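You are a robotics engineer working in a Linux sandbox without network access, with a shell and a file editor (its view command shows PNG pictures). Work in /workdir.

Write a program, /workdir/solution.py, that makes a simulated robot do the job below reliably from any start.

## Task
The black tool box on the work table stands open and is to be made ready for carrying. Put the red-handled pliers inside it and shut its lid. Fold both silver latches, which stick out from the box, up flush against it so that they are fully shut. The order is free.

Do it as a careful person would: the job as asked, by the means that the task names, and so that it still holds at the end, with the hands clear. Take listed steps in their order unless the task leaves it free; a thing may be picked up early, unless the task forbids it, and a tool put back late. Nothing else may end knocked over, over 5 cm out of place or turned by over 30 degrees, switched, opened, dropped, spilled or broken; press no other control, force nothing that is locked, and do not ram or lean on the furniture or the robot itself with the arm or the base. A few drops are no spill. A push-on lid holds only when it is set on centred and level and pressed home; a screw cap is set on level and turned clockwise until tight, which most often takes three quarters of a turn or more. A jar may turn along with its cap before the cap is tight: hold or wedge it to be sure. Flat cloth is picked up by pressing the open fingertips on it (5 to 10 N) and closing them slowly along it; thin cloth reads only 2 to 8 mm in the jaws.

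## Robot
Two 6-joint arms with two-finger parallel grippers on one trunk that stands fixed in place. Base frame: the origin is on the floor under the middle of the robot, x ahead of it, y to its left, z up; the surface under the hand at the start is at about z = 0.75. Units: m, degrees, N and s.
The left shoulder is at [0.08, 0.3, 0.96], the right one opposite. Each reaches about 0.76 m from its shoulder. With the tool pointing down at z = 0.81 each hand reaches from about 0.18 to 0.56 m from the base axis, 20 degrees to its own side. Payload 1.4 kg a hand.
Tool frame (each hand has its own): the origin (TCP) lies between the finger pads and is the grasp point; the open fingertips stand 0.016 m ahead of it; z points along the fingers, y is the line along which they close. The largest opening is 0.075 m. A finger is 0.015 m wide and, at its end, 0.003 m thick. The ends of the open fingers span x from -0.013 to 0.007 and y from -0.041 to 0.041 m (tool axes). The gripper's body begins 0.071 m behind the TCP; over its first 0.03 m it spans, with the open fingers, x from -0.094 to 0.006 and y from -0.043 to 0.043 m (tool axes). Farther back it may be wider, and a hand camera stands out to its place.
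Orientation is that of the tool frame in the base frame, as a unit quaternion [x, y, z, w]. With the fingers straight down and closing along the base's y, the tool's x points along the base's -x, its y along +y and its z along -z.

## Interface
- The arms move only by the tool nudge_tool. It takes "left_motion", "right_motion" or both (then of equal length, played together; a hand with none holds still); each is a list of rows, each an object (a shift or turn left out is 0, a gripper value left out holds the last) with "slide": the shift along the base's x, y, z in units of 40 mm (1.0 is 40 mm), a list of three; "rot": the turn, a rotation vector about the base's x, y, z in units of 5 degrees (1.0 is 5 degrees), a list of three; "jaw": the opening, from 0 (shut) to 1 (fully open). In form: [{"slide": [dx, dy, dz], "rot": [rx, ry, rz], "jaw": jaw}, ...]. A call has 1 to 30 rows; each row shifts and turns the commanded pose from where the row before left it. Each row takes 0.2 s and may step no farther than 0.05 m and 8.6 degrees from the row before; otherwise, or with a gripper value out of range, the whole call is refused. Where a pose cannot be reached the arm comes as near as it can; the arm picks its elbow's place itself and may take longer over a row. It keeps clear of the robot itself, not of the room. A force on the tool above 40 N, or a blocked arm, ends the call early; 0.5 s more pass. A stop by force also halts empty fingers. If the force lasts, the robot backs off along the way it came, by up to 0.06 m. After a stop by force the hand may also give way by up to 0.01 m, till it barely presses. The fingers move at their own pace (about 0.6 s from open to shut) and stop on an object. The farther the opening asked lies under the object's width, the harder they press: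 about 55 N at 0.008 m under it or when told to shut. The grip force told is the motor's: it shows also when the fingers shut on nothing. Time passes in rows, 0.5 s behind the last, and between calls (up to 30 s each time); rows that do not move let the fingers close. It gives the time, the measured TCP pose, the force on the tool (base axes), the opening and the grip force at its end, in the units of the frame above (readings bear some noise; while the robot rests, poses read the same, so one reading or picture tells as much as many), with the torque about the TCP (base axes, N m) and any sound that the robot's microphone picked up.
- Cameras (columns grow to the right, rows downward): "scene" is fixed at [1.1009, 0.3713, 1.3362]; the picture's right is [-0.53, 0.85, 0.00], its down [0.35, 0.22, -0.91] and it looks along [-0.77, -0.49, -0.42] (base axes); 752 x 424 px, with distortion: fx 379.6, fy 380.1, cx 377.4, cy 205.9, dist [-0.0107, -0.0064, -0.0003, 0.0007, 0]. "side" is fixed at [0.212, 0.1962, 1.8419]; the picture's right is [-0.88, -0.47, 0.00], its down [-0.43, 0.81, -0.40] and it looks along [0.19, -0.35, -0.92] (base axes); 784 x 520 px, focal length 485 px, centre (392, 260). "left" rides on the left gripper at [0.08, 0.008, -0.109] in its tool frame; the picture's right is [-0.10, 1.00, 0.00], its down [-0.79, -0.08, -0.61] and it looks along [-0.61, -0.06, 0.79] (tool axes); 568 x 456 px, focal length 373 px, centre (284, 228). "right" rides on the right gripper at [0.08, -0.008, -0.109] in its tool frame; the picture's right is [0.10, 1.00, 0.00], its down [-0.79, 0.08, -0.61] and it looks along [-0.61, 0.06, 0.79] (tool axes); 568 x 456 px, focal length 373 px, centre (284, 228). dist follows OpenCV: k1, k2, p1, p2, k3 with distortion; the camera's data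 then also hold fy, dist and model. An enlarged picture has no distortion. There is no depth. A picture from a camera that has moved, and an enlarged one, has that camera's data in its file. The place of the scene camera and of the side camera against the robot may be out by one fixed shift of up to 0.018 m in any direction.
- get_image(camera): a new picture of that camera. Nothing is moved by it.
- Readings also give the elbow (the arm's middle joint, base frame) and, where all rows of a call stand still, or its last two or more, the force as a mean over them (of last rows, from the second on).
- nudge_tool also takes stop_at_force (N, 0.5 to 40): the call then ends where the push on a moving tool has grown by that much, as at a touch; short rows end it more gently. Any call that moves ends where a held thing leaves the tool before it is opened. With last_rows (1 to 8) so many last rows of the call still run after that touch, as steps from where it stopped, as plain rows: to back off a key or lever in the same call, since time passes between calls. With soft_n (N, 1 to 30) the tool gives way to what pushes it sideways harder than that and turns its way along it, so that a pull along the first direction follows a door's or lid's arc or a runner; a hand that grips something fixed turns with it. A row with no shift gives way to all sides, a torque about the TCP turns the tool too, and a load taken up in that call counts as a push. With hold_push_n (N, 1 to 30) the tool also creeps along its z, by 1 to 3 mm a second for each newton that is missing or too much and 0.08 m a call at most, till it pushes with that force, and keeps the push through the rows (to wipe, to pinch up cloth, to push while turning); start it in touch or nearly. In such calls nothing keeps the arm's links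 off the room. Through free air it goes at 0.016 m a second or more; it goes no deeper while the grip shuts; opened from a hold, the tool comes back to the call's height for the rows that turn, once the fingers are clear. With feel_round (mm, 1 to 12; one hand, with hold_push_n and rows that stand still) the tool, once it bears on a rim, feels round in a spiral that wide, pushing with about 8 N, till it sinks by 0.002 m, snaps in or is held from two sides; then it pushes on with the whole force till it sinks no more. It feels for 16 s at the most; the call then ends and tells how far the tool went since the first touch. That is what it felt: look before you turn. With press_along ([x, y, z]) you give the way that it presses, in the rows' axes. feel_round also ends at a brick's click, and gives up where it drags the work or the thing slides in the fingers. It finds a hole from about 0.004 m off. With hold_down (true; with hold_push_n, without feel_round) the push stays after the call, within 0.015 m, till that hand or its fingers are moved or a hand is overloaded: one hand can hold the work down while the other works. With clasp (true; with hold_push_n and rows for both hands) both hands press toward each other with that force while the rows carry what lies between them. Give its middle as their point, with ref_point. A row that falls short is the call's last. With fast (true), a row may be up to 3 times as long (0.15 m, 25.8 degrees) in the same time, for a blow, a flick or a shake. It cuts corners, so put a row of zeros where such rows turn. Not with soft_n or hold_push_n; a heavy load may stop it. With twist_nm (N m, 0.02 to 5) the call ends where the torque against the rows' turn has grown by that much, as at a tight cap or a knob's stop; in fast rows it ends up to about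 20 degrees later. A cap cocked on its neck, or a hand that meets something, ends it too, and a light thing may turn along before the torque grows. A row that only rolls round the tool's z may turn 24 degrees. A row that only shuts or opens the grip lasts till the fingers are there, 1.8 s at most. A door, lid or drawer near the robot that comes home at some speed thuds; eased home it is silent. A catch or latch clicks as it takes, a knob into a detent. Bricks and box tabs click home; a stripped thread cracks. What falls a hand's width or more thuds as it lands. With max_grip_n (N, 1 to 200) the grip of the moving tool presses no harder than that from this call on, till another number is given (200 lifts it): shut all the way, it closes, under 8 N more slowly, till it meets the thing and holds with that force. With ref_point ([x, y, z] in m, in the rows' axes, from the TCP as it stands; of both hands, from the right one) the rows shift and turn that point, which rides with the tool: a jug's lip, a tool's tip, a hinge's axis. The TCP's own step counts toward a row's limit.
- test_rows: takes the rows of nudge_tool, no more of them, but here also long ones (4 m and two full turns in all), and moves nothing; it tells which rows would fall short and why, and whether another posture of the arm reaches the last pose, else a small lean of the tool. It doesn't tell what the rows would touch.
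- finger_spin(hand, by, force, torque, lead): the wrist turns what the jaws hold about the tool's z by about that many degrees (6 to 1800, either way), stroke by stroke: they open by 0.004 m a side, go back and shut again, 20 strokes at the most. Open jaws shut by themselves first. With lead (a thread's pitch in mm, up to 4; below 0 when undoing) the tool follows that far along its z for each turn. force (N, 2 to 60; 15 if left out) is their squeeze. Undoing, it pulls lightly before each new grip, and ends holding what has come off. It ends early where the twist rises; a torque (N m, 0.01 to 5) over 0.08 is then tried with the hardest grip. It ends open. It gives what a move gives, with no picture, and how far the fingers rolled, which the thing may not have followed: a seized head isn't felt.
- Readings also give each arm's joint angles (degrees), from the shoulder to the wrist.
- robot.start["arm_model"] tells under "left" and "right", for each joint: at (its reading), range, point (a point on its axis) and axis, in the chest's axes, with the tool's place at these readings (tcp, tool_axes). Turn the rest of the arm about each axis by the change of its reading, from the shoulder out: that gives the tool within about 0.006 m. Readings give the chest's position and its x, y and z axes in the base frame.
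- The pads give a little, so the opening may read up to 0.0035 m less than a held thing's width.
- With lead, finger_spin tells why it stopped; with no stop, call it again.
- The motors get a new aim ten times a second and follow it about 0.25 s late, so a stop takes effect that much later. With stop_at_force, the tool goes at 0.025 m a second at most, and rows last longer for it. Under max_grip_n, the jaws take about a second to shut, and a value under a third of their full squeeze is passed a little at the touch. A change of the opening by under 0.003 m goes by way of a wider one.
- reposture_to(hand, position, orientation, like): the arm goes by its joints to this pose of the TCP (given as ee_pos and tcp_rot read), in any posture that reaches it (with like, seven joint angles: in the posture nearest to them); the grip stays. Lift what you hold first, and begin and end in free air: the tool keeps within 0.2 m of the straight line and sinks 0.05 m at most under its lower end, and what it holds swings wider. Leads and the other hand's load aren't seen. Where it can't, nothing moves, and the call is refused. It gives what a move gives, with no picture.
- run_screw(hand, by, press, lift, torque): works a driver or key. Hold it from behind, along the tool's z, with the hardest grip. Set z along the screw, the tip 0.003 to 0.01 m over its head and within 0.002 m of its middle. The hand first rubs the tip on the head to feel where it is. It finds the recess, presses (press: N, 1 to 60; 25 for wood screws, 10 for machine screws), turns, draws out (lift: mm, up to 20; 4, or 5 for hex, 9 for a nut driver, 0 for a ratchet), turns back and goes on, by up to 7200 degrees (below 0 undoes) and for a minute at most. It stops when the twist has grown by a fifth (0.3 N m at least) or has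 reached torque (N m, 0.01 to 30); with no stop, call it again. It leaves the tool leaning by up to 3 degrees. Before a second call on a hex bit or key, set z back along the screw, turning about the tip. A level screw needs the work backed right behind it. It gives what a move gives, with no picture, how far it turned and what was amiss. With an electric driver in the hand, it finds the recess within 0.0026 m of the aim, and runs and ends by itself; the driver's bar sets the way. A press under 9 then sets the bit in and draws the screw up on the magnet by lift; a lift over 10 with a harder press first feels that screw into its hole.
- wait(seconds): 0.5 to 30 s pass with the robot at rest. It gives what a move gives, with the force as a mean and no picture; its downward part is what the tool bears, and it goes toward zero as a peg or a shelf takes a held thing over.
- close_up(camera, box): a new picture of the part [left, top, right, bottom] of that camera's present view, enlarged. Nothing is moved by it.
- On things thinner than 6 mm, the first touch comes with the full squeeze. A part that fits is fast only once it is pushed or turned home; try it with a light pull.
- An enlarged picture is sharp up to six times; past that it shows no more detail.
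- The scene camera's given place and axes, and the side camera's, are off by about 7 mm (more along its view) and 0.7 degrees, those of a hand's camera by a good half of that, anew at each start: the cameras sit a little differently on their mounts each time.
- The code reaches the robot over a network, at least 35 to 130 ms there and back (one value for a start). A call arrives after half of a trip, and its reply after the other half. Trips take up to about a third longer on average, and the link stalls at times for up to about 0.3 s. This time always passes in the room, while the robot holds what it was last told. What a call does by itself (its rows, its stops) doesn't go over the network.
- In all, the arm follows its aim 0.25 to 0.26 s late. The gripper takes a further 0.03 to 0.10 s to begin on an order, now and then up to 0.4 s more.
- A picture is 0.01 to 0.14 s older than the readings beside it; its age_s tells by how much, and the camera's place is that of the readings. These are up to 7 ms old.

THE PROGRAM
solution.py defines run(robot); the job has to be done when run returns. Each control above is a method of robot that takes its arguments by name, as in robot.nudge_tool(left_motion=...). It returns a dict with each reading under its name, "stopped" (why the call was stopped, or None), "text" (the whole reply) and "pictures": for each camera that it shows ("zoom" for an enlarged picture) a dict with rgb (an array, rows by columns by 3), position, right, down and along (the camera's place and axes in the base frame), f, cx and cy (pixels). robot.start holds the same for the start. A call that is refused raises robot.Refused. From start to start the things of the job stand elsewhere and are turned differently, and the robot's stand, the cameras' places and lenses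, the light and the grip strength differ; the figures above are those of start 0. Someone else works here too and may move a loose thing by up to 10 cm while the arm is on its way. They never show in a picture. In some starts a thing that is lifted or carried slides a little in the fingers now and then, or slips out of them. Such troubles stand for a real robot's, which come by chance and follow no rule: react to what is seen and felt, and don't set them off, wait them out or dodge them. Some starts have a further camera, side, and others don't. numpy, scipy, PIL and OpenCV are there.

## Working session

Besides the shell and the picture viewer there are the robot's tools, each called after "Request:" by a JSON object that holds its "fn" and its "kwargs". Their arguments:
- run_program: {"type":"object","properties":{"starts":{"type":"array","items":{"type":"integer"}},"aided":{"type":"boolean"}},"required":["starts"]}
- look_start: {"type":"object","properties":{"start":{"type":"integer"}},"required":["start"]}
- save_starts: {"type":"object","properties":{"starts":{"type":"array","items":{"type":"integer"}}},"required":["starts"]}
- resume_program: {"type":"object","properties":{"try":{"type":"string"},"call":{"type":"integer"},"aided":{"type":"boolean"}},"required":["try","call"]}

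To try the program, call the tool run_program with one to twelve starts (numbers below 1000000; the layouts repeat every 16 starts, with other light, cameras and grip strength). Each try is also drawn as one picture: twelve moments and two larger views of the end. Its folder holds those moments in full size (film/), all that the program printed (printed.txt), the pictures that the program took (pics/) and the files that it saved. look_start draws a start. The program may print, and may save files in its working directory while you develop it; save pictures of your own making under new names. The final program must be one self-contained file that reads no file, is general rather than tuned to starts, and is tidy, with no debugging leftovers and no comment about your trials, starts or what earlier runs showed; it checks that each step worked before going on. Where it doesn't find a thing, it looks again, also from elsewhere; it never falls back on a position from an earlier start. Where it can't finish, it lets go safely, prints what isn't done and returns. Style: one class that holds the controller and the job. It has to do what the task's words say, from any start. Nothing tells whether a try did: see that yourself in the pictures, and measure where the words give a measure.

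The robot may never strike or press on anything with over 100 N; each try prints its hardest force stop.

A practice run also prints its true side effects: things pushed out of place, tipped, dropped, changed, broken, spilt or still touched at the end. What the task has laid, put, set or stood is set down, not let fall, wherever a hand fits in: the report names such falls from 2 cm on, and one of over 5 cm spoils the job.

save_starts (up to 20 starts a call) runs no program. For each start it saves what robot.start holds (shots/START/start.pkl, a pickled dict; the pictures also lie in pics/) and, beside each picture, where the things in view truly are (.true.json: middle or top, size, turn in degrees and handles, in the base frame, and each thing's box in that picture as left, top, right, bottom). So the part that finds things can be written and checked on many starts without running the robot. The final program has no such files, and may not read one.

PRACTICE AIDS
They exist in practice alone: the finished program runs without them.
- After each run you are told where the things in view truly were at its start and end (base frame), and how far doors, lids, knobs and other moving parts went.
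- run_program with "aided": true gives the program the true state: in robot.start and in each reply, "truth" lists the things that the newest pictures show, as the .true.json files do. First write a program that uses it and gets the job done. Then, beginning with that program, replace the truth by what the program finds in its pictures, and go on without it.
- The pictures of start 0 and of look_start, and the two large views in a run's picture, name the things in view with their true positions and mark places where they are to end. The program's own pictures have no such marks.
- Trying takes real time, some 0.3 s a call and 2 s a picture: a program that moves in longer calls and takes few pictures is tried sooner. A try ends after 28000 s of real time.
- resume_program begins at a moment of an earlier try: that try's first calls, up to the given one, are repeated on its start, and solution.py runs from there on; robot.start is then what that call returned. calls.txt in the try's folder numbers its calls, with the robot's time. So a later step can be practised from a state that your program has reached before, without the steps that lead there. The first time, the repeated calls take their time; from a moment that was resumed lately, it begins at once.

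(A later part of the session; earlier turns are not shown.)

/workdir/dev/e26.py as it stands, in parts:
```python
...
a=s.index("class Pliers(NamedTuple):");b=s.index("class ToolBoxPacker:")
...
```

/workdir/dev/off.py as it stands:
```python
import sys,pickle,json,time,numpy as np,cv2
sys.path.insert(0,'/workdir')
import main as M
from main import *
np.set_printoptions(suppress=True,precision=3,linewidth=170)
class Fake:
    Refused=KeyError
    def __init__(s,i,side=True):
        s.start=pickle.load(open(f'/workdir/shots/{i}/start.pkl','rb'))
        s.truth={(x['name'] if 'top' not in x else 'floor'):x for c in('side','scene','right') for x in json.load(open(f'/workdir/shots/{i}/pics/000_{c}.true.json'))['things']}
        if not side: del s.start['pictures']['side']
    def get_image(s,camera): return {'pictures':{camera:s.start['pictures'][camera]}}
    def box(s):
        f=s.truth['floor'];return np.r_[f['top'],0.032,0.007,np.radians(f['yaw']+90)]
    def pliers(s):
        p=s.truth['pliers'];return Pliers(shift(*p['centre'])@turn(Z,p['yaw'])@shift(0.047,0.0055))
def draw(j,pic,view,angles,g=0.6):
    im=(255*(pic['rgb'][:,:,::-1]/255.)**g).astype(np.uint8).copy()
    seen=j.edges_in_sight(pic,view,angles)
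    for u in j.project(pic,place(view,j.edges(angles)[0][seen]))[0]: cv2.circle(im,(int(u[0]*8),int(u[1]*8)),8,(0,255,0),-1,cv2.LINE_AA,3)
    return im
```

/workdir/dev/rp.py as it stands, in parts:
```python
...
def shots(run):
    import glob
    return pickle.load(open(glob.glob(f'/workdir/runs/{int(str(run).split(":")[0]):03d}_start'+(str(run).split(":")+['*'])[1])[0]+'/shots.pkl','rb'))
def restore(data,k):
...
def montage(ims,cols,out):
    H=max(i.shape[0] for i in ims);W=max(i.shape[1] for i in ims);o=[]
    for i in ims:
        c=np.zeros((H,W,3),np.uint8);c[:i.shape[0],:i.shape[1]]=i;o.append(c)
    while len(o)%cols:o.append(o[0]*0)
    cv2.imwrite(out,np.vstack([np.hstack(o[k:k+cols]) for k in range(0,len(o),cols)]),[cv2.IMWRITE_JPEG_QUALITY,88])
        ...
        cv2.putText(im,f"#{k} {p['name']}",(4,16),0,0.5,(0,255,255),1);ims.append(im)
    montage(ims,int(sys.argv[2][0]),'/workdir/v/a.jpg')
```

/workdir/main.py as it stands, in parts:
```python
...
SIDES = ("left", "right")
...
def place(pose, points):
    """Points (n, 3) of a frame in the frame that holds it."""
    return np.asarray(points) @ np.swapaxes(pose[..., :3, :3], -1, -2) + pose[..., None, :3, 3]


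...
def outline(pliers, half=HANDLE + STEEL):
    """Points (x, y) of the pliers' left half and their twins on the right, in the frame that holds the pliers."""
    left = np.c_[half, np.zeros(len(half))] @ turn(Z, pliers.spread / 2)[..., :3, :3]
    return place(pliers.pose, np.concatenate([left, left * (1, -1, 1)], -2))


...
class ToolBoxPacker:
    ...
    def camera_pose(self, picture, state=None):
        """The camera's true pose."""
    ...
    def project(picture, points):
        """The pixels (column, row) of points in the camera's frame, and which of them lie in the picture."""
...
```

```bash
cd /workdir && grep -n "" runs/050_start3006/log.txt | sed 's/  */ /g' | grep -v "picture #\|travel \[\|observe\|search\|find_box" | cut -c1-210 | sed -n 1,175p
```

```text
1:l t1.4 n4 tip [0.339 0.3 0.196] err [-1. -0. -4.] [0. 0.9 0. ] trim [0. 0. 0.] F [-0.1, 0.6, -2.0] T [-0.02, -0.04, -0.01] w 0.075 | 
3: l t3.8 n9 tip [0.286 0.459 0.236] err [-1. -0. 1.] [-0. 0.4 -0.1] trim [0. 0. 0.] F [2.8, 1.5, 3.3] T [0.02, 0.09, -0.01] w 0.075 | 
4:r t5.1 n4 tip [ 0.34 -0.299 0.194] err [-0. -1. -5.] [-0. 0.9 0. ] trim [0. 0. 0.] F [1.5, 0.0, -2.5] T [-0.01, 0.0, -0.03] w 0.075 | 
6: r t7.5 n9 tip [ 0.287 -0.459 0.233] err [-0. 0. -2.] [0.1 0.4 0.1] trim [0. 0. 0.] F [4.4, -2.3, 1.7] T [0.0, 0.01, 0.0] w 0.075 | 
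12:stow_pliers []
13: find_pliers []
15: spot side score 0.84 shown 1.00 at [ 0.26 -0.324 0.763] 11.7 spread 1 raised 0.000
16: inspect_pliers ['right']
18: r t23.4 n30 tip [-0.028 -0.346 0.221] err [ 1. -0. 1.] [ 0.8 -0.5 -0.5] trim [0. 0. 0.] F [2.5, 1.5, 1.6] T [0.08, 0.05, -0.06] w 0.075 | 
21: spot right score 0.92 shown 1.00 at [ 0.258 -0.322 0.763] 11.0 spread 1 raised 0.000
22: pick_up []
29: sight_box ['right']
31: r t49.1 n18 tip [-0.014 -0.273 0.287] err [-2. -1. -5.] [-0.7 1.2 0.3] trim [0. 0. 0.] F [3.9, 2.2, 3.0] T [-0.12, 0.05, 0.01] w 0.075 | 
34: inspect_pliers ['right']
36: r t53.9 n12 tip [-0.038 -0.441 0.156] err [6. 4. 1.] [ 0.3 -0.8 -0.1] trim [0. 0. 0.] F [2.9, 1.4, 1.3] T [0.06, -0.1, -0.09] w 0.075 | 
39: spot right score 0.90 shown 1.00 at [ 0.258 -0.322 0.764] 12.3 spread 1 raised 0.000
41: seize ['right']
43: r t59.4 n3 tip [-0.032 -0.426 0.133] err [ 2. 1. -1.] [-0.4 0.5 0.5] trim [0. 0. 0.] F [4.7, 0.5, 0.3] T [-0.05, 0.04, 0.06] w 0.075 | 
44: r t60.3 n2 tip [-0.032 -0.428 0.096] err [1. 1. 1.] [-0.4 -0.5 0.3] trim [0. 0. 0.] F [1.3, 1.8, 2.7] T [-0.03, 0.07, 0.06] w 0.075 | 
45: sink ['right']
46: r t61.1 n1 tip [-0.032 -0.428 0.084] err [1. 1. 2.] [-0.4 -0.3 0.2] trim [0. 0. 0.] F [-2.5, 0.3, 1.0] T [-0.07, 0.05, 0.02] w 0.075 | 
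47: r t61.8 n1 tip [-0.03 -0.427 0.071] err [3. 0. 2.] [-0.3 -0.4 0.2] trim [0. 0. 0.] F [-0.2, 1.1, 2.0] T [-0.05, 0.05, -0.05] w 0.075 | 
48: r t62.6 n1 tip [-0.031 -0.429 0.058] err [2. 0. 3.] [-0.4 -0.4 0.1] trim [0. 0. 0.] F [0.5, 1.3, 2.4] T [0.02, 0.08, -0.02] w 0.075 | 
50: spot right score 0.85 shown 0.98 at [ 0.264 -0.321 0.764] 12.5 spread 0 raised 0.000
51: settle ['right']
52: r t64.7 n1 tip [-0.032 -0.43 0.055] err [2. 1. 2.] [-0.4 -0.3 -0.1] trim [-2. -1. -2.] F [-0.1, 0.4, 2.5] T [-0.04, 0.06, -0.02] w 0.075 | 
53: sink ['right']
54: r t65.4 n1 tip [-0.032 -0.431 0.042] err [2. 1. 2.] [-0.4 -0.3 -0.1] trim [-2. -1. -2.] F [-3.3, 1.0, 2.8] T [-0.1, 0.05, -0.03] w 0.075 | 
55: r t66.2 n1 tip [-0.032 -0.431 0.028] err [1. 1. 1.] [-0.4 -0.3 -0.1] trim [-2. -1. -2.] F [1.1, 0.5, 2.1] T [-0.05, 0.05, -0.02] w 0.075 | 
56: r t66.9 n1 tip [-0.031 -0.432 0.017] err [2. 0. 2.] [-0.4 -0.3 -0.1] trim [-2. -1. -2.] F [-0.2, 1.0, 1.9] T [-0.02, 0.01, -0.03] w 0.075 | 
57: touch_down ['right']
58: r t67.7 n1 tip [-0.032 -0.432 0.012] err [1. 0. 2.] [-0.4 -0.3 -0.1] trim [-2. -1. -2.] F [0.4, 1.4, 2.0] T [-0.03, 0.02, -0.01] w 0.075 | 
59: r t68.4 n1 tip [-0.031 -0.432 0.007] err [2. 0. 1.] [-0.4 -0.3 -0.1] trim [-2. -1. -2.] F [0.1, 1.1, 2.5] T [-0.03, 0.04, -0.05] w 0.075 | 
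60: r t69.2 n1 tip [-0.032 -0.433 0.004] err [1. 0. 1.] [-0.4 -0.3 -0.1] trim [-2. -1. -2.] F [0.8, 0.1, 1.1] T [-0.06, 0.02, -0.01] w 0.075 | 
61: r t69.9 n1 tip [-0.031 -0.432 -0.001] err [2. 0. 1.] [-0.4 -0.3 -0.1] trim [-2. -1. -2.] F [-0.3, 1.2, 2.0] T [-0.05, 0.02, -0.03] w 0.075 | 
62: r t70.7 n1 tip [-0.031 -0.432 -0.002] err [2. 0. 3.] [-0.2 -0.4 -0.1] trim [-2. -1. -2.] F [1.8, 0.4, 5.7] T [0.05, 0.05, -0.01] w 0.075 | 
63: r t71.4 n1 tip [-0.031 -0.432 -0.003] err [3. 0. 7.] [-0.2 -0.4 -0.1] trim [-2. -1. -2.] F [-1.7, 0.7, 6.9] T [0.19, -0.07, -0.06] w 0.0749 | 
64: r t72.2 n1 tip [-0.03 -0.431 -0.003] err [ 4. 0. 10.] [-0.1 -0.1 0.1] trim [-2. -1. -2.] F [-0.3, -0.3, 11.3] T [0.29, 0.01, -0.11] w 0.0749 | 
65: r t72.9 n1 tip [-0.03 -0.431 -0.003] err [ 4. 0. 14.] [-0.2 -0.1 -0. ] trim [-2. -1. -2.] F [-0.4, 0.2, 14.2] T [0.41, -0.08, -0.14] w 0.0748 | 
67: spot right score 0.82 shown 0.92 at [ 0.27 -0.32 0.756] 12.3 spread 1 raised -0.008
68: spot right score 0.83 shown 0.88 at [ 0.267 -0.321 0.764] 12.4 spread 0 raised 0.000
69: r t76.8 n4 tip [-0.034 -0.433 0.015] err [-2. 1. -4.] [0.2 0.8 0.1] trim [-2. -1. -2.] F [-0.3, -0.4, -3.9] T [-0.01, -0.05, 0.06] w 0.075 | 
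70: settle ['right']
71: r t78.0 n3 tip [-0.024 -0.419 0.029] err [-6. -0. 1.] [ 0.1 1. -0. ] trim [9. 1. 5.] F [-2.7, 0.0, 1.1] T [0.01, 0.07, 0.05] w 0.075 | 
72: r t78.7 n1 tip [-0.019 -0.414 0.026] err [2. 0. 3.] [ 0.1 -0.5 -0.1] trim [ 7. 1. -0.] F [0.4, -0.4, 2.2] T [0.03, 0.05, 0.04] w 0.075 | 
73: r t79.5 n1 tip [-0.019 -0.416 0.023] err [ 8. -0. 2.] [-0.1 -1.3 -0.1] trim [-0. -0. -2.] F [3.9, 0.6, 3.2] T [-0.22, -0.43, 0.08] w 0.0749 | 
74: r t80.2 n1 tip [-0.019 -0.416 0.021] err [14. -1. -0.] [-0.2 -2.5 0.1] trim [-7. 0. -2.] F [4.7, -0.5, 1.1] T [-0.04, -0.19, 0.05] w 0.075 | 
75: sink ['right']
76: r t81.0 n1 tip [-0.018 -0.416 0.02 ] err [11. -1. 7.] [-0.6 -2.4 0.2] trim [-7. 0. -2.] F [-2.4, 0.8, 8.1] T [-0.31, -0.95, 0.14] w 0.0748 | 
77: r t81.7 n1 tip [-0.017 -0.417 0.019] err [15. -2. 12.] [-1.3 -2.7 0.2] trim [-7. 0. -2.] F [-0.9, 2.4, 12.6] T [-0.63, -1.5, 0.23] w 0.0746 | 
79: spot right score 0.64 shown 0.75 at [ 0.258 -0.323 0.778] 12.4 spread 0 raised 0.014
80: spot right score 0.72 shown 0.82 at [ 0.265 -0.321 0.764] 12.3 spread 0 raised 0.000
81: note_obstacle ['right']
82: !! something lies too close beside the pliers
83: !! something lies too close beside the pliers
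84: !! something lies too close beside the pliers
85: !! something lies too close beside the pliers
86:draw_back []
87: back_off ['left']
88: back_off ['right']
89: r t86.1 n6 tip [-0.037 -0.398 0.044] err [-2. -1. -3.] [-0.4 0.8 0.2] trim [0. 0. 0.] F [0.6, -0.7, -3.9] T [-0.04, -0.07, 0.08] w 0.075 | 
90: r t87.5 n4 tip [-0.057 -0.38 0.066] err [-2. -1. -5.] [-0.5 0.6 0.1] trim [0. 0. 0.] F [0.7, 0.1, -2.1] T [-0.04, -0.04, 0.03] w 0.075 | 
91: r t88.8 n4 tip [-0.058 -0.38 0.102] err [-2. -0. -4.] [-0.1 0.7 -0. ] trim [0. 0. 0.] F [0.0, 0.0, -2.5] T [-0.02, -0.05, 0.0] w 0.075 | 
92: r t90.2 n4 tip [-0.059 -0.38 0.136] err [-1. 0. -6.] [-0.3 0.5 0.1] trim [0. 0. 0.] F [-0.1, -1.6, -1.5] T [0.03, -0.02, 0.03] w 0.075 | 
94: r t93.2 n12 tip [ 0.083 -0.503 0.24 ] err [-1. 0. -6.] [0.3 0.9 0.1] trim [0. 0. 0.] F [1.0, 0.9, -1.9] T [-0.06, 0.01, 0.0] w 0.075 | 
98: angle lid 105.0
101: angle lid 105.0
102: lidangle 105.0
103:stow_pliers []
104: find_pliers []
105: inspect_pliers ['right']
107: r t106.4 n24 tip [ 0.001 -0.422 0.25 ] err [ 2. 2. -1.] [ 0.5 0.1 -0.4] trim [0. 0. 0.] F [-1.0, -1.5, -2.3] T [0.06, -0.07, 0.0] w 0.075 | 
110: spot right score 0.94 shown 1.00 at [ 0.256 -0.323 0.764] 12.3 spread 0 raised 0.000
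111: pick_up []
117: sight_box ['right']
119: r t121.5 n9 tip [ 0.001 -0.249 0.268] err [-3. -4. -1.] [-0.4 0.2 -0.3] trim [0. 0. 0.] F [-0.8, -2.4, -0.2] T [-0.08, 0.11, 0.02] w 0.075 | 
122: inspect_pliers ['right']
124: r t125.6 n9 tip [-0.041 -0.426 0.17 ] err [5. 0. 2.] [-0.1 -0.9 0.3] trim [0. 0. 0.] F [-1.9, 0.6, 0.8] T [-0.05, -0.09, 0.01] w 0.075 | 
127: spot right score 0.93 shown 1.00 at [ 0.26 -0.323 0.764] 11.8 spread 0 raised 0.000
133: seize ['right']
135: r t139.3 n6 tip [ 0.007 -0.369 0.141] err [1. 3. 3.] [ 0.6 -0.4 0. ] trim [0. 0. 0.] F [-0.3, -1.2, 2.2] T [0.01, 0.06, 0.07] w 0.044 | 
136: r t140.3 n2 tip [ 0.007 -0.37 0.102] err [1. 3. 3.] [ 0.6 -0.4 0. ] trim [0. 0. 0.] F [0.1, 0.1, 1.5] T [0.05, 0.06, 0.01] w 0.044 | 
137: sink ['right']
138: r t141.0 n1 tip [ 0.006 -0.369 0.093] err [1. 2. 2.] [ 0.6 -0.2 0.1] trim [0. 0. 0.] F [-2.9, -1.8, 0.8] T [0.09, -0.01, 0.04] w 0.044 | 
139: r t141.8 n1 tip [ 0.007 -0.369 0.082] err [2. 2. 2.] [ 0.6 -0.3 -0. ] trim [0. 0. 0.] F [0.1, 0.1, 1.1] T [0.08, 0.04, -0.02] w 0.044 | 
140: r t142.5 n1 tip [ 0.008 -0.371 0.07 ] err [2. 2. 1.] [ 0.6 -0.4 0. ] trim [0. 0. 0.] F [1.1, 0.4, 1.2] T [0.04, 0.06, -0.02] w 0.044 | 
141: r t143.3 n1 tip [ 0.007 -0.371 0.06 ] err [2. 3. 1.] [ 0.6 -0.4 -0.1] trim [0. 0. 0.] F [-1.9, -0.9, 1.9] T [0.04, 0.06, -0.05] w 0.044 | 
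143: spot right score 0.74 shown 0.40 at [ 0.267 -0.321 0.764] 10.9 spread 0 raised 0.000
144: settle ['right']
145: r t145.2 n1 tip [ 0.008 -0.374 0.058] err [2. 4. 0.] [ 0.3 -0.2 -0. ] trim [-1. -3. -1.] F [-0.3, 0.1, 1.5] T [0.06, 0.05, 0.0] w 0.044 | 
146: sink ['right']
147: r t146.1 n1 tip [ 0.009 -0.372 0.045] err [3. 3. 0.] [ 0.4 -0.4 0.1] trim [-1. -3. -1.] F [0.7, 0.8, 2.1] T [0.0, 0.05, -0.05] w 0.044 | 
148: r t146.8 n1 tip [ 0.009 -0.373 0.034] err [3. 4. 1.] [ 0.4 -0.4 -0. ] trim [-1. -3. -1.] F [0.2, 1.0, 1.4] T [0.03, 0.04, 0.01] w 0.044 | 
149: r t147.6 n1 tip [ 0.01 -0.374 0.021] err [4. 3. 1.] [ 0.4 -0.5 0. ] trim [-1. -3. -1.] F [-0.6, 1.3, 1.6] T [0.02, 0.01, -0.01] w 0.044 | 
150: touch_down ['right']
151: r t148.3 n1 tip [ 0.01 -0.375 0.017] err [4. 2. 1.] [ 0.4 -0.5 -0.1] trim [-1. -3. -1.] F [-0.2, 2.0, 1.5] T [0.03, 0.06, -0.03] w 0.044 | 
152: r t149.1 n1 tip [ 0.011 -0.374 0.014] err [4. 2. 2.] [ 0.4 -0.5 0. ] trim [-1. -3. -1.] F [-0.1, 0.0, 2.2] T [-0.02, 0.03, 0.01] w 0.044 | 
153: r t149.8 n1 tip [ 0.011 -0.374 0.01 ] err [4. 2. 2.] [ 0.4 -0.5 0. ] trim [-1. -3. -1.] F [0.5, 0.2, 0.8] T [0.01, 0.06, -0.02] w 0.044 | 
154: r t150.6 n1 tip [ 0.011 -0.374 0.006] err [4. 3. 2.] [ 0.4 -0.5 -0.1] trim [-1. -3. -1.] F [0.2, 0.5, 1.0] T [0.03, 0.07, -0.01] w 0.044 | 
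155: r t151.3 n1 tip [ 0.01 -0.375 0.004] err [3. 2. 4.] [ 0.4 -0.5 0. ] trim [-1. -3. -1.] F [1.2, 1.2, 4.6] T [0.04, 0.03, -0.05] w 0.044 | 
156: r t152.2 n1 tip [ 0.01 -0.375 0.004] err [4. 3. 8.] [ 0.4 -0.5 0.1] trim [-1. -3. -1.] F [-0.4, 0.7, 7.8] T [0.16, 0.11, -0.01] w 0.0439 | 
157: r t152.9 n1 tip [ 0.01 -0.375 0.004] err [ 4. 2. 12.] [ 0.4 -0.5 0. ] trim [-1. -3. -1.] F [-1.0, 1.5, 9.1] T [0.18, 0.03, -0.09] w 0.0439 | 
159: spot right score 0.65 shown 0.45 at [ 0.27 -0.322 0.759] 11.9 spread 0 raised -0.005
160: spot right score 0.64 shown 0.44 at [ 0.267 -0.321 0.764] 12.0 spread 0 raised 0.000
161: r t156.1 n4 tip [ 0.009 -0.373 0.001] err [ 4. 5. 10.] [ 1. -0.5 0.3] trim [0. 0. 0.] F [0.7, 0.2, -1.0] T [0.02, 0.02, 0.0] w 0.0248 stopped in row 1 (right hand): the force on the tool passed its limit a
162: !! right hand: stopped in row 1 (right hand): the force on the tool passed its limit at 40 N (the readings are from after the stop); the commanded pose is now the measured one
163: !! right hand: stopped in row 1 (right hand): the force on the tool passed its limit at 40 N (the readings are from after the stop); the commanded pose is now the measured one
164: !! right hand: stopped in row 1 (right hand): the force on the tool passed its limit at 40 N (the readings are from after the stop); the commanded pose is now the measured one
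165:draw_back []
166: back_off ['left']
167: r t157.7 n4 tip [ 0.015 -0.376 0.005] err [ 2. -6. 3.] [-1.6 -0.2 0.5] trim [0. 0. 0.] F [-0.1, -0.5, 2.0] T [0.05, -0.03, 0.02] w 0.0427 | 
168: back_off ['right']
169: r t159.2 n5 tip [ 0.004 -0.373 0.037] err [-3. -4. -5.] [-0.4 0.7 -0. ] trim [0. 0. 0.] F [0.1, 0.3, -2.0] T [0.0, -0.03, 0.04] w 0.0428 | 
170: r t160.6 n4 tip [-0.007 -0.365 0.071] err [-0. -2. -4.] [-0.3 0.8 -0. ] trim [0. 0. 0.] F [0.4, -0.5, -1.9] T [0.01, -0.02, 0.0] w 0.0428 | 
171: r t162.0 n4 tip [-0.008 -0.368 0.107] err [-3. -2. -3.] [-0.3 0.8 -0. ] trim [0. 0. 0.] F [-3.5, -1.8, -1.7] T [0.0, -0.06, -0.03] w 0.0428 | 
172: r t163.3 n4 tip [-0.019 -0.362 0.141] err [-2. -3. -4.] [-0.4 0.7 0.1] trim [0. 0. 0.] F [-1.2, -1.7, -1.5] T [-0.06, 0.01, 0.05] w 0.0428 | 
174: r t166.5 n12 tip [ 0.086 -0.504 0.243] err [-1. -2. -3.] [-0.1 0.6 -0.2] trim [0. 0. 0.] F [-2.7, 2.9, -4.6] T [-0.14, -0.07, 0.02] w 0.0428 | 
175: restate_aim ['right']
179: angle lid 105.0
182: angle lid 105.0
183: lidangle 105.0
184:stow_pliers []
185: find_pliers []
186: inspect_pliers ['right']
188: r t177.6 n12 tip [-0.133 -0.333 0.249] err [ 2. -1. -1.] [-0.3 -0.5 0.1] trim [0. 0. 0.] F [4.8, 1.1, 2.5] T [0.05, -0.07, 0.03] w 0.0428 | 
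191: spot right score 0.88 shown 1.00 at [ 0.261 -0.322 0.764] 12.0 spread 0 raised 0.000
192: pick_up []
198: sight_box ['right']
200: r t194.1 n15 tip [-0.01 -0.25 0.256] err [-1. -1. -0.] [ 0.3 0.1 -0.1] trim [0. 0. 0.] F [-3.4, -2.7, -2.2] T [0.09, 0.01, 0.05] w 0.0428 | 
203: inspect_pliers ['right']
205: r t198.8 n12 tip [-0.012 -0.441 0.155] err [2. 1. 2.] [ 0.7 -0.9 -0.1] trim [0. 0. 0.] F [-0.5, 0.9, 0.7] T [0.08, -0.04, -0.07] w 0.0428 | 
208: spot right score 1.04 shown 0.84 at [ 0.264 -0.323 0.764] 13.1 spread 0 raised 0.000
214: seize ['right']
216: r t212.4 n6 tip [ 0.015 -0.364 0.139] err [-4. -3. 1.] [-0.4 0.4 0.2] trim [0. 0. 0.] F [-5.9, -2.9, -1.0] T [-0.05, 0.04, 0.09] w 0.0439 | 
217: r t213.3 n2 tip [ 0.017 -0.36 0.101] err [ 1. -1. 3.] [-0.3 -0.3 0.2] trim [0. 0. 0.] F [0.3, 0.4, 3.1] T [-0.09, 0.11, 0.02] w 0.0439 | 
218: sink ['right']
219: r t214.1 n1 tip [ 0.017 -0.361 0.092] err [-0. -0. 2.] [-0.3 -0.2 0.1] trim [0. 0. 0.] F [0.1, -0.2, 1.6] T [-0.09, 0.07, 0.07] w 0.0439 | 
220: r t214.8 n1 tip [ 0.018 -0.36 0.081] err [ 2. -0. 2.] [-0.3 -0.3 0.1] trim [0. 0. 0.] F [-1.1, -0.4, 1.8] T [-0.05, 0.08, 0.04] w 0.0439 | 
221: r t215.6 n1 tip [ 0.017 -0.361 0.072] err [ 1. -1. 4.] [-0.3 -0.3 0.1] trim [0. 0. 0.] F [0.4, 0.0, 1.5] T [-0.06, 0.08, 0.0] w 0.0439 | 
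222: r t216.3 n1 tip [ 0.017 -0.361 0.062] err [ 1. -1. 4.] [-0.3 -0.4 0.1] trim [0. 0. 0.] F [-2.8, -1.2, 2.0] T [-0.03, 0.05, 0.01] w 0.0439 | 
224: spot right score 0.54 shown 0.31 at [ 0.27 -0.319 0.764] 12.2 spread 0 raised 0.000
225: !! the pliers are no longer where they were
226: !! the pliers are no longer where they were
227: !! the pliers are no longer where they were
228:draw_back []
229: back_off ['left']
230: back_off ['right']
231: r t219.0 n5 tip [ 0.006 -0.356 0.096] err [-1. -2. -4.] [-0.1 0.8 -0. ] trim [0. 0. 0.] F [0.3, -1.2, -1.3] T [0.02, -0.04, 0.07] w 0.0439 | 
232: r t220.4 n4 tip [ 0.006 -0.356 0.131] err [-1. -1. -5.] [-0.2 0.8 -0. ] trim [0. 0. 0.] F [1.7, 0.6, -2.3] T [0.03, -0.08, -0.04] w 0.0439 | 
234: r t223.3 n12 tip [ 0.087 -0.5 0.239] err [ 2. 1. -6.] [-0.1 0.8 0.3] trim [0. 0. 0.] F [-0.1, 2.5, -3.3] T [-0.09, -0.05, -0.08] w 0.0439 | 
238: angle lid 105.0
241: angle lid 105.0
242: lidangle 105.0
243:stow_pliers []
244: find_pliers []
245: inspect_pliers ['right']
247: r t237.2 n30 tip [-0.016 -0.346 0.346] err [ 0. 1. -4.] [ 0.4 0.6 -0.6] trim [0. 0. 0.] F [-1.1, -2.2, -2.7] T [0.1, -0.03, -0.05] w 0.0439 | 
250: spot right score 0.94 shown 1.00 at [ 0.261 -0.321 0.764] 13.1 spread 0 raised 0.000
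251: pick_up []
257: sight_box ['right']
259: r t253.1 n13 tip [-0.021 -0.22 0.263] err [-4. -1. -2.] [-0.8 0.2 0.1] trim [0. 0. 0.] F [0.0, 0.5, -0.1] T [-0.1, 0.04, 0.05] w 0.0439 | 
262: inspect_pliers ['right']
264: r t256.8 n7 tip [-0.034 -0.407 0.18 ] err [ 6. 3. -0.] [ 0.5 -0.8 -0.3] trim [0. 0. 0.] F [-1.7, -1.1, -0.7] T [0.13, -0.06, -0.07] w 0.0439 | 
267: spot right score 0.95 shown 0.99 at [ 0.262 -0.322 0.764] 13.4 spread 0 raised 0.000
273: seize ['right']
275: r t271.0 n6 tip [ 0.011 -0.36 0.137] err [-0. 2. -0.] [0.5 0.2 0.6] trim [0. 0. 0.] F [1.6, 1.2, -0.1] T [0.01, 0.11, 0.06] w 0.0439 | 
276: r t271.9 n2 tip [ 0.013 -0.359 0.099] err [3. 2. 1.] [ 0.6 -0.4 0.5] trim [0. 0. 0.] F [1.2, 0.8, 2.1] T [0.02, 0.09, 0.04] w 0.0439 | 
277: sink ['right']
278: r t272.7 n1 tip [ 0.013 -0.359 0.086] err [1. 1. 1.] [ 0.6 -0.4 0.4] trim [0. 0. 0.] F [-2.8, 0.4, 2.4] T [0.02, 0.06, 0.0] w 0.0439 | 
279: r t273.4 n1 tip [ 0.013 -0.36 0.072] err [1. 1. 1.] [ 0.6 -0.4 0.3] trim [0. 0. 0.] F [-2.0, 1.2, 1.5] T [0.03, 0.09, -0.01] w 0.0439 | 
280: r t274.2 n1 tip [ 0.012 -0.362 0.059] err [1. 2. 1.] [ 0.6 -0.4 0.3] trim [0. 0. 0.] F [-0.7, 0.4, 2.5] T [0.05, 0.09, 0.0] w 0.0439 | 
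282: spot right score 0.54 shown 0.30 at [ 0.268 -0.319 0.764] 11.8 spread 0 raised 0.000
283: !! the pliers are no longer where they were
284: !! the pliers are no longer where they were
285: !! the pliers are no longer where they were
```

```bash
cd /workdir && grep -B12 -A3 "passed its limit" runs/050_start880011/log.txt | sed 's/  */ /g' | cut -c1-230 | head -40; sed -n '/def spot_pliers/,/putting the pliers in/p' main.py
```

```text
 r t154.2 n1 tip [-0.074 -0.351 0.042] err [1. 1. 4.] [ 0.5 -0.1 -0.4] trim [-0. -0. -3.] F [-0.5, 0.1, 1.9] T [-0.02, 0.06, -0.03] w 0.0551 | 
 r t155.0 n1 tip [-0.074 -0.351 0.029] err [2. 1. 3.] [ 0.5 -0.2 -0.6] trim [-0. -0. -3.] F [-1.1, -0.6, 3.1] T [-0.01, 0.09, -0.01] w 0.0551 | 
 r t155.8 n1 tip [-0.074 -0.352 0.017] err [2. 1. 4.] [ 0.5 -0.2 -0.6] trim [-0. -0. -3.] F [-0.2, -0.4, 3.7] T [0.0, 0.06, -0.05] w 0.0551 | 
 touch_down ['right']
 r t156.5 n1 tip [-0.075 -0.352 0.013] err [1. 1. 4.] [ 0.5 -0.1 -0.3] trim [-0. -0. -3.] F [-1.9, -1.8, 3.2] T [-0.01, 0.05, 0.06] w 0.0551 | 
 r t157.3 n1 tip [-0.075 -0.352 0.008] err [2. 1. 3.] [ 0.5 -0.1 -0.4] trim [-0. -0. -3.] F [-0.4, 0.3, 2.5] T [-0.01, 0.06, 0.03] w 0.0551 | 
 r t158.0 n1 tip [-0.075 -0.353 0.005] err [1. 1. 4.] [ 0.4 -0.1 -0.4] trim [-0. -0. -3.] F [0.5, 0.7, 4.0] T [-0.11, 0.05, 0.03] w 0.0551 | 
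 r t158.8 n1 tip [-0.074 -0.352 0.005] err [2. 1. 8.] [ 0.6 -0.3 -0.5] trim [-0. -0. -3.] F [-0.4, -0.1, 6.0] T [-0.21, 0.05, -0.01] w 0.0551 | 
 r t159.5 n1 tip [-0.075 -0.352 0.004] err [ 2. 2. 11.] [ 0.6 -0.3 -0.4] trim [-0. -0. -3.] F [-0.8, -0.9, 9.8] T [-0.36, 0.06, 0.08] w 0.0551 | 
 picture #14 right
 spot right score 0.77 shown 0.35 at [ 0.181 -0.1 0.761] -22.8 spread 25 raised 0.000
 spot right score 0.77 shown 0.35 at [ 0.181 -0.1 0.761] -22.8 spread 25 raised 0.000
 r t163.0 n4 tip [-0.075 -0.355 0.006] err [-0. -0. 13.] [0.3 0.2 0.1] trim [0. 0. 0.] F [0.3, 1.0, 1.2] T [-0.01, 0.04, 0.01] w 0.0238 stopped in row 1 (right hand): the force on the tool passed its limit at 40 N (the readings ar
 !! right hand: stopped in row 1 (right hand): the force on the tool passed its limit at 40 N (the readings are from after the stop); the commanded pose is now the measured one
 !! right hand: stopped in row 1 (right hand): the force on the tool passed its limit at 40 N (the readings are from after the stop); the commanded pose is now the measured one
 !! right hand: stopped in row 1 (right hand): the force on the tool passed its limit at 40 N (the readings are from after the stop); the commanded pose is now the measured one
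draw_back []
 back_off ['left']
 r t164.6 n4 tip [-0.075 -0.349 0.006] err [3. 4. 1.] [ 1.4 -0.6 -0.3] trim [0. 0. 0.] F [0.3, 1.1, 0.7] T [-0.01, 0.05, 0.05] w 0.0418 | 
    def spot_pliers(self, picture, near=None, raised=0.0):
        """The best match for the pliers on the table or in the box, anywhere or near where they were."""
        if near and self.aloft(near):
            return self.match_pliers(picture, near.pose, (0.03, 0.03))[0]
        centre, half = ((0.42, 0.0), (0.3, 0.55)) if near is None else (middle(near)[:2], (0.11, 0.11))
        matches = self.match_pliers(picture, shift(*centre, self.table + PLIERS_MIDDLE + raised), half)
        if near is None or any(map(self.in_box, [near, *matches])):
            inside = self.match_pliers(picture, self.box @ shift(z=PLIERS_MIDDLE), (0.01, 0.1))
            matches = [match for match in matches if not self.in_box(match)] + inside
        heading = np.zeros(3) if near is None else near.pose[:3, X]
        return max(matches, key=lambda match: match.score * np.sqrt(match.shown) + 0.06 * match.pose[:3, X] @ heading)

    def in_box(self, pliers):
        """Whether the pliers lie between the box's walls and below its rim."""
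        return bool((abs(place(inv(self.box), outline(pliers))) < (DEPTH + 0.01, LENGTH + 0.01, RIM)).all())

    def aloft(self, pliers):
        """Whether the pliers are anywhere but flat on the table or on the box's floor."""
        return outline(pliers)[:, Z].max() > self.table + 0.04

    def laid_flat(self, pliers):
        """The pliers as they would lie on the table right under where they are."""
        heading = np.degrees(np.arctan2(pliers.pose[Y, X], pliers.pose[X, X]))
        pose = shift(*middle(pliers)[:2], self.table + PLIERS_MIDDLE) @ turn(Z, heading) @ shift(-PLIERS_BALANCE)
        return pliers._replace(pose=pose)

    def inspect_pliers(self, side, pliers, before=None):
        """Looks from close by for the pliers that are thought to be there; returns them or None."""
        x, y = grid(np.linspace(-0.14, 0.06, 9), (-0.04, -0.02, 0.02, 0.04))
        for _ in range(0 if self.aloft(pliers) else 3):
            near = None if before is None else self.inverse(side, before)[0]
            points = place(pliers.pose, np.hstack([x, y, 0 * x]))
            self.travel(side, self.viewpoint(side, points, np.arange(len(x)), near, bearing=(0, 0, 1)))
            picture = self.take_picture(side)
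            self.observe(picture)
            seen = self.spot_pliers(picture, pliers)
            if not likely(seen):
                break
            if sure(seen) or seen.score > 0.68 and seen.shown > 0.4 and norm(middle(seen) - middle(pliers)) < 0.02:
                return seen
            pliers, before = seen, None
        return self.triangulate_pliers(side, middle(pliers)[:2])

    def triangulate_pliers(self, side, centre):
        """Looks from several sides for pliers that may lean on something or lie on top of it; returns them or None."""
        points = np.hstack(grid(*[(-0.08, -0.03, 0.03, 0.08)] * 2, (0.02, 0.1))) + (*centre, self.table)
        x, y = (centre - self.shoulder[side][:2]) / norm(centre - self.shoulder[side][:2])
        looks = []
        for bearing in ((-y, x, 1.2), (y, -x, 1.2), (-x, -y, 1.2)):
            self.travel(side, self.viewpoint(side, points, np.arange(len(points)), bearing=bearing))
            for picture in map(self.take_picture, [side] if looks else [side, *self.fixed_cameras]):
                self.observe(picture)
                looks.append((picture, inv(self.box) @ self.camera_pose(picture)))
        pliers = self.fit_pliers([(picture, self.box @ camera) for picture, camera in looks], centre)
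        if pliers.score < 0.39:
            return None
        return pliers if self.aloft(pliers) else self.laid_flat(pliers)

    def survey(self):
        """Yields pictures of the table and the box's floor: first the fixed cameras', then the hands'."""
        for side in SIDES:
            self.park(side)
        for camera in self.fixed_cameras:
            yield self.take_picture(camera)
        x, y = grid(np.arange(0.12, 0.7, 0.035), np.arange(-0.55, 0.56, 0.035))
        points = np.hstack([x, y, 0 * x + self.table + 0.02])
        distance = {side: norm((points - self.shoulder[side])[:, :2], axis=1) for side in SIDES}
        unseen = np.ones(len(points), bool)
        for _ in range(10):
            wanted = {side: unseen & (distance[side] < np.minimum(0.55, distance[other(side)] + 0.1)) for side in SIDES}
            side = max(reversed(SIDES), key=lambda side: wanted[side].sum())
            if wanted[side].sum() < 6:
                return
            self.park(other(side))
            self.travel(side, self.viewpoint(side, points[wanted[side]], np.arange(wanted[side].sum())))
            picture = self.take_picture(side)
            self.observe(picture)
            eye = self.camera_pose(picture)
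            framed = self.project(picture, place(inv(eye), points) * (1.1, 1.1, 1))[1]
            unseen &= ~(framed & self.unblocked(points, eye[:3, 3], self.solids(), self.robot_balls()))
            yield picture

    def distance_to(self, side, pliers):
        """From a shoulder to the pliers, seen from above."""
        return norm((middle(pliers) - self.shoulder[side])[:2])

    def find_pliers(self):
        """Finds the pliers, where they were last or else anywhere, and makes sure of them from close by."""
        def guesses():
            if self.pliers:
                yield self.pliers
            yield from (match for match in map(self.spot_pliers, self.survey()) if likely(match))

        for guess in guesses():
            side, stowed = min(SIDES, key=lambda side: self.distance_to(side, guess)), self.in_box(guess)
            if stowed or self.distance_to(side, guess) < 0.65:
                self.park(other(side))
                self.pliers = self.inspect_pliers(side, guess) or (guess if stowed and sure(guess) else None)
                if self.pliers:
                    return
        raise RuntimeError("the pliers were not found")

    # ------------------------------------------------------------------ putting the pliers in
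```

```bash
cd /workdir && grep -n "" runs/050_start3006/log.txt | sed 's/  */ /g' | grep -A0 -E "spot|!! |seize|tug|plan_lifting|set_down|shut_lid|search" | awk '!/!! / || !s[$0]++' | cut -c1-150 | sed -n '30,140p' | grep -v "search None" | awk '{k=$0; sub(/^[0-9]+:/,"",k); if(k!=p) print; p=k}' | grep -v search; grep -B1 -E "spot right score 0\.[0-6]" runs/050_start3006/log.txt | grep picture | tr -d ' ' | tr '\n' ' '; sed -n '/def half_pattern/,/def fit_pliers/p' main.py
```

```text
--
--
127: spot right score 0.93 shown 1.00 at [ 0.26 -0.323 0.764] 11.8 spread 0 raised 0.000
133: seize ['right']
--
143: spot right score 0.74 shown 0.40 at [ 0.267 -0.321 0.764] 10.9 spread 0 raised 0.000
--
159: spot right score 0.65 shown 0.45 at [ 0.27 -0.322 0.759] 11.9 spread 0 raised -0.005
160: spot right score 0.64 shown 0.44 at [ 0.267 -0.321 0.764] 12.0 spread 0 raised 0.000
--
162: !! right hand: stopped in row 1 (right hand): the force on the tool passed its limit at 40 N (the readings are from after the stop); the commande
--
191: spot right score 0.88 shown 1.00 at [ 0.261 -0.322 0.764] 12.0 spread 0 raised 0.000
--
--
208: spot right score 1.04 shown 0.84 at [ 0.264 -0.323 0.764] 13.1 spread 0 raised 0.000
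214: seize ['right']
--
224: spot right score 0.54 shown 0.31 at [ 0.27 -0.319 0.764] 12.2 spread 0 raised 0.000
225: !! the pliers are no longer where they were
--
250: spot right score 0.94 shown 1.00 at [ 0.261 -0.321 0.764] 13.1 spread 0 raised 0.000
--
--
267: spot right score 0.95 shown 0.99 at [ 0.262 -0.322 0.764] 13.4 spread 0 raised 0.000
273: seize ['right']
--
282: spot right score 0.54 shown 0.30 at [ 0.268 -0.319 0.764] 11.8 spread 0 raised 0.000
283: !! the pliers are no longer where they were
--
308: spot right score 0.95 shown 0.98 at [ 0.262 -0.322 0.764] 14.0 spread 0 raised 0.000
--
--
325: spot right score 0.96 shown 0.98 at [ 0.262 -0.323 0.765] 13.1 spread 0 raised 0.000
331: seize ['right']
--
341: spot right score 0.49 shown 0.28 at [ 0.267 -0.319 0.765] 11.8 spread 1 raised 0.000
342: !! the pliers are no longer where they were
--
367: spot right score 0.94 shown 1.00 at [ 0.262 -0.32 0.765] 12.6 spread 0 raised 0.000
--
--
384: spot right score 1.00 shown 0.91 at [ 0.26 -0.32 0.764] 12.8 spread 0 raised 0.000
390: seize ['right']
--
400: spot right score 0.49 shown 0.30 at [ 0.267 -0.319 0.764] 11.3 spread 0 raised 0.000
401: !! the pliers are no longer where they were
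--
426: spot right score 0.95 shown 1.00 at [ 0.262 -0.321 0.764] 13.3 spread 0 raised 0.000
--
picture#8right picture#15right picture#21right picture#27right picture#33right picture#39right picture#45right picture#51right picture#57right picture#58right picture#64right picture#70right picture#71right     def half_pattern(x, y):
        """Weights over the plane of the pliers' left half: for red on its handle, for steel, and for neither around."""
        def beside(line):
            along, across = np.transpose(line)
            offset = y - np.interp(x, along, across)
            return np.hypot(x - np.clip(x, along[0], along[-1]), offset), offset * x < 0

        off_handle, (off_steel, outside) = beside(HANDLE)[0], beside(STEEL)
        red = 1.0 * (off_handle < 0.006) - 0.55 * ((off_handle > 0.009) & (off_handle < 0.019))
        around_steel = (off_steel > 0.008) & (off_steel < 0.016) & outside & (abs(x) > 0.014)
        steel = 0.6 * (off_steel < 0.004) - 0.55 * around_steel
        return np.float32(red), np.float32(steel)

    def pattern_points(self, step):
        """Points (x, y) of the left half's pattern, and the weights for red and for steel of them and their twins."""
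        x, y = np.meshgrid(np.arange(-0.146, 0.054, step), np.arange(-0.03, 0.042, step))
        weights = np.array(self.half_pattern(x, y))
        used = weights.any(0)
        return np.c_[x[used], y[used]], np.tile(weights[:, used], 2)

    def plane_view(self, picture, plane, x, y):
        """Redness, brightness and visibility of points (x, y) on a plane."""
        camera = self.camera_pose(picture)
        points = place(plane, np.stack([x.ravel(), y.ravel(), 0 * x.ravel()], 1)).reshape(*x.shape, 3)
        pixels, framed = self.project(picture, place(inv(camera), points))
        coarse = points[::3, ::3]
        free = self.unblocked(coarse.reshape(-1, 3), camera[:3, 3], self.solids(), self.robot_balls())
        free = np.kron(free.reshape(coarse.shape[:2]), np.ones((3, 3), bool))[:x.shape[0], :x.shape[1]]
        rgb = cv2.remap(np.float32(picture["rgb"]), np.float32(pixels), None, cv2.INTER_LINEAR)
        return np.float32([*tints(rgb), free]) * framed

    def match_pliers(self, picture, plane, half):
        """The best matches for the pliers on a plane, within half (x, y) of its origin."""
        cell = 0.003 if max(half) > 0.2 else 0.002
        x, y = np.meshgrid(*(np.arange(-h - 0.14, h + 0.14, cell) for h in half))
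        maps = self.plane_view(picture, plane, x, y)
        a, b = np.meshgrid(*[np.arange(-round(0.146 / cell), round(0.146 / cell) + 1) * cell] * 2)
        left, right = np.zeros((2, 60) + x.shape, np.float32)
        for step, heading in enumerate(np.radians(np.arange(0, 360, 6))):
            along, across = a * np.cos(heading) + b * np.sin(heading), b * np.cos(heading) - a * np.sin(heading)
            for responses, sign in ((left, 1), (right, -1)):
                for image, weights in zip(maps, self.half_pattern(along, sign * across)):
                    responses[step] += cv2.filter2D(image, -1, weights, borderType=cv2.BORDER_CONSTANT)
        best = np.max([(np.roll(left, spread, 0) + right).max(0) for spread in range(7)], 0)
        matches = []
        for _ in range(3):
            i = np.unravel_index(np.argmax(best), best.shape)
            best[np.hypot(x - x[i], y - y[i]) < 0.05] = -np.inf
            totals = [np.roll(left[:, i[0], i[1]], spread) + right[:, i[0], i[1]] for spread in range(7)]
            spread, step = np.unravel_index(np.argmax(totals), (7, 60))
            guess = 1000 * x[i], 1000 * y[i], 6 * step - 3 * spread, 6 * spread
            matches.append(moved(self.refine_match(maps, (x[0, 0], y[0, 0]), cell, guess), plane))
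        return matches

    def refine_match(self, maps, corner, cell, guess):
        """Refines a guess (x and y in mm, heading, spread) on the maps of a plane, and scores it; 1 is a full match."""
        half, weights = self.pattern_points(0.0015)
        soft = [cv2.GaussianBlur(image, (0, 0), 0.0016 / cell) for image in maps[:2]]

        def pliers(values):
            return Pliers(shift(values[0] / 1000, values[1] / 1000) @ turn(Z, values[2]), np.clip(values[3], 0, 40))

        def sample(images, values):
            cells = (outline(pliers(values), half)[:, :2] - corner) / cell
            return np.array([map_coordinates(image, cells.T[::-1], order=1) for image in images])

        best = minimize(lambda values: -(sample(soft, values) * weights).sum(), guess, method="Nelder-Mead",
                        options={"initial_simplex": guess + 3 * np.eye(5, 4), "xatol": 0.2, "fatol": 1}).x
        red, bright, free = sample(maps, best)
        shown, whole = (np.maximum(red, free) * np.maximum(weights, 0)).sum(), np.maximum(weights, 0).sum()
        score = (red @ weights[0] + bright @ weights[1]) / max(shown, 0.4 * whole)
        return pliers(best)._replace(score=score, shown=shown / whole)

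    def fit_pliers(self, looks, centre):
```

```bash
cd /workdir && grep -E "spot right score 0\.[0-7]|!! |tug|plan_lifting|set_down" runs/050_start3006/log.txt | sed 's/  */ /g' | uniq | cut -c1-110 | tail -32; cd dev && cat > t64.py <<'EOF'
from rp import *
d=shots('50:3006');ims=[]
for k in (8,14,15,21,27,45,57,58,64):
    j,p,t=restore(d,k)
    if p['name'] not in SIDES: continue
    im=(255*(p['rgb'][:,:,::-1]/255.)**.8).astype(np.uint8)
    for u in j.project(p,place(inv(j.camera_pose(p)),outline(j.pliers)))[0]: cv2.circle(im,(int(u[0]+.5),int(u[1]+.5)),2,(0,255,0),-1)
    cv2.putText(im,f"#{k}",(4,16),0,0.5,(0,255,255),1);ims.append(cv2.resize(im,(460,370)))
montage(ims,3,'/workdir/v/a.jpg')
EOF
OMP_NUM_THREADS=1 python t64.py
```

```text
 spot right score 0.72 shown 0.82 at [ 0.265 -0.321 0.764] 12.3 spread 0 raised 0.000
 !! something lies too close beside the pliers
 spot right score 0.74 shown 0.40 at [ 0.267 -0.321 0.764] 10.9 spread 0 raised 0.000
 spot right score 0.65 shown 0.45 at [ 0.27 -0.322 0.759] 11.9 spread 0 raised -0.005
 spot right score 0.64 shown 0.44 at [ 0.267 -0.321 0.764] 12.0 spread 0 raised 0.000
 !! right hand: stopped in row 1 (right hand): the force on the tool passed its limit at 40 N (the readings ar
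 spot right score 0.54 shown 0.31 at [ 0.27 -0.319 0.764] 12.2 spread 0 raised 0.000
 !! the pliers are no longer where they were
 spot right score 0.54 shown 0.30 at [ 0.268 -0.319 0.764] 11.8 spread 0 raised 0.000
 !! the pliers are no longer where they were
 spot right score 0.49 shown 0.28 at [ 0.267 -0.319 0.765] 11.8 spread 1 raised 0.000
 !! the pliers are no longer where they were
 spot right score 0.49 shown 0.30 at [ 0.267 -0.319 0.764] 11.3 spread 0 raised 0.000
 !! the pliers are no longer where they were
 spot right score 0.50 shown 0.30 at [ 0.268 -0.318 0.765] 12.0 spread 0 raised 0.000
 !! the pliers are no longer where they were
 spot right score 0.52 shown 0.31 at [ 0.268 -0.319 0.765] 12.0 spread 0 raised 0.000
 !! the pliers are no longer where they were
 spot right score 0.59 shown 0.33 at [ 0.269 -0.318 0.765] 12.1 spread 0 raised 0.000
 spot right score 0.55 shown 0.36 at [ 0.27 -0.32 0.759] 14.3 spread 1 raised -0.005
 spot right score 0.51 shown 0.35 at [ 0.268 -0.319 0.765] 13.5 spread 0 raised 0.000
 !! the pliers are no longer where they were
 spot right score 0.49 shown 0.30 at [ 0.269 -0.319 0.764] 11.8 spread 0 raised 0.000
 !! the pliers are no longer where they were
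 spot right score 0.58 shown 0.33 at [ 0.269 -0.32 0.764] 12.2 spread 0 raised 0.000
 spot right score 0.59 shown 0.38 at [ 0.27 -0.32 0.759] 13.9 spread 1 raised -0.006
 spot right score 0.56 shown 0.37 at [ 0.268 -0.319 0.764] 14.1 spread 0 raised 0.000
 tug ['right']
 spot right score 0.74 shown 0.91 at [ 0.279 -0.284 0.757] 32.4 spread 0 raised -0.007
 spot right score 0.73 shown 0.86 at [ 0.274 -0.288 0.764] 32.7 spread 0 raised 0.000
 plan_lifting ['right']
 set_down ['right']
```

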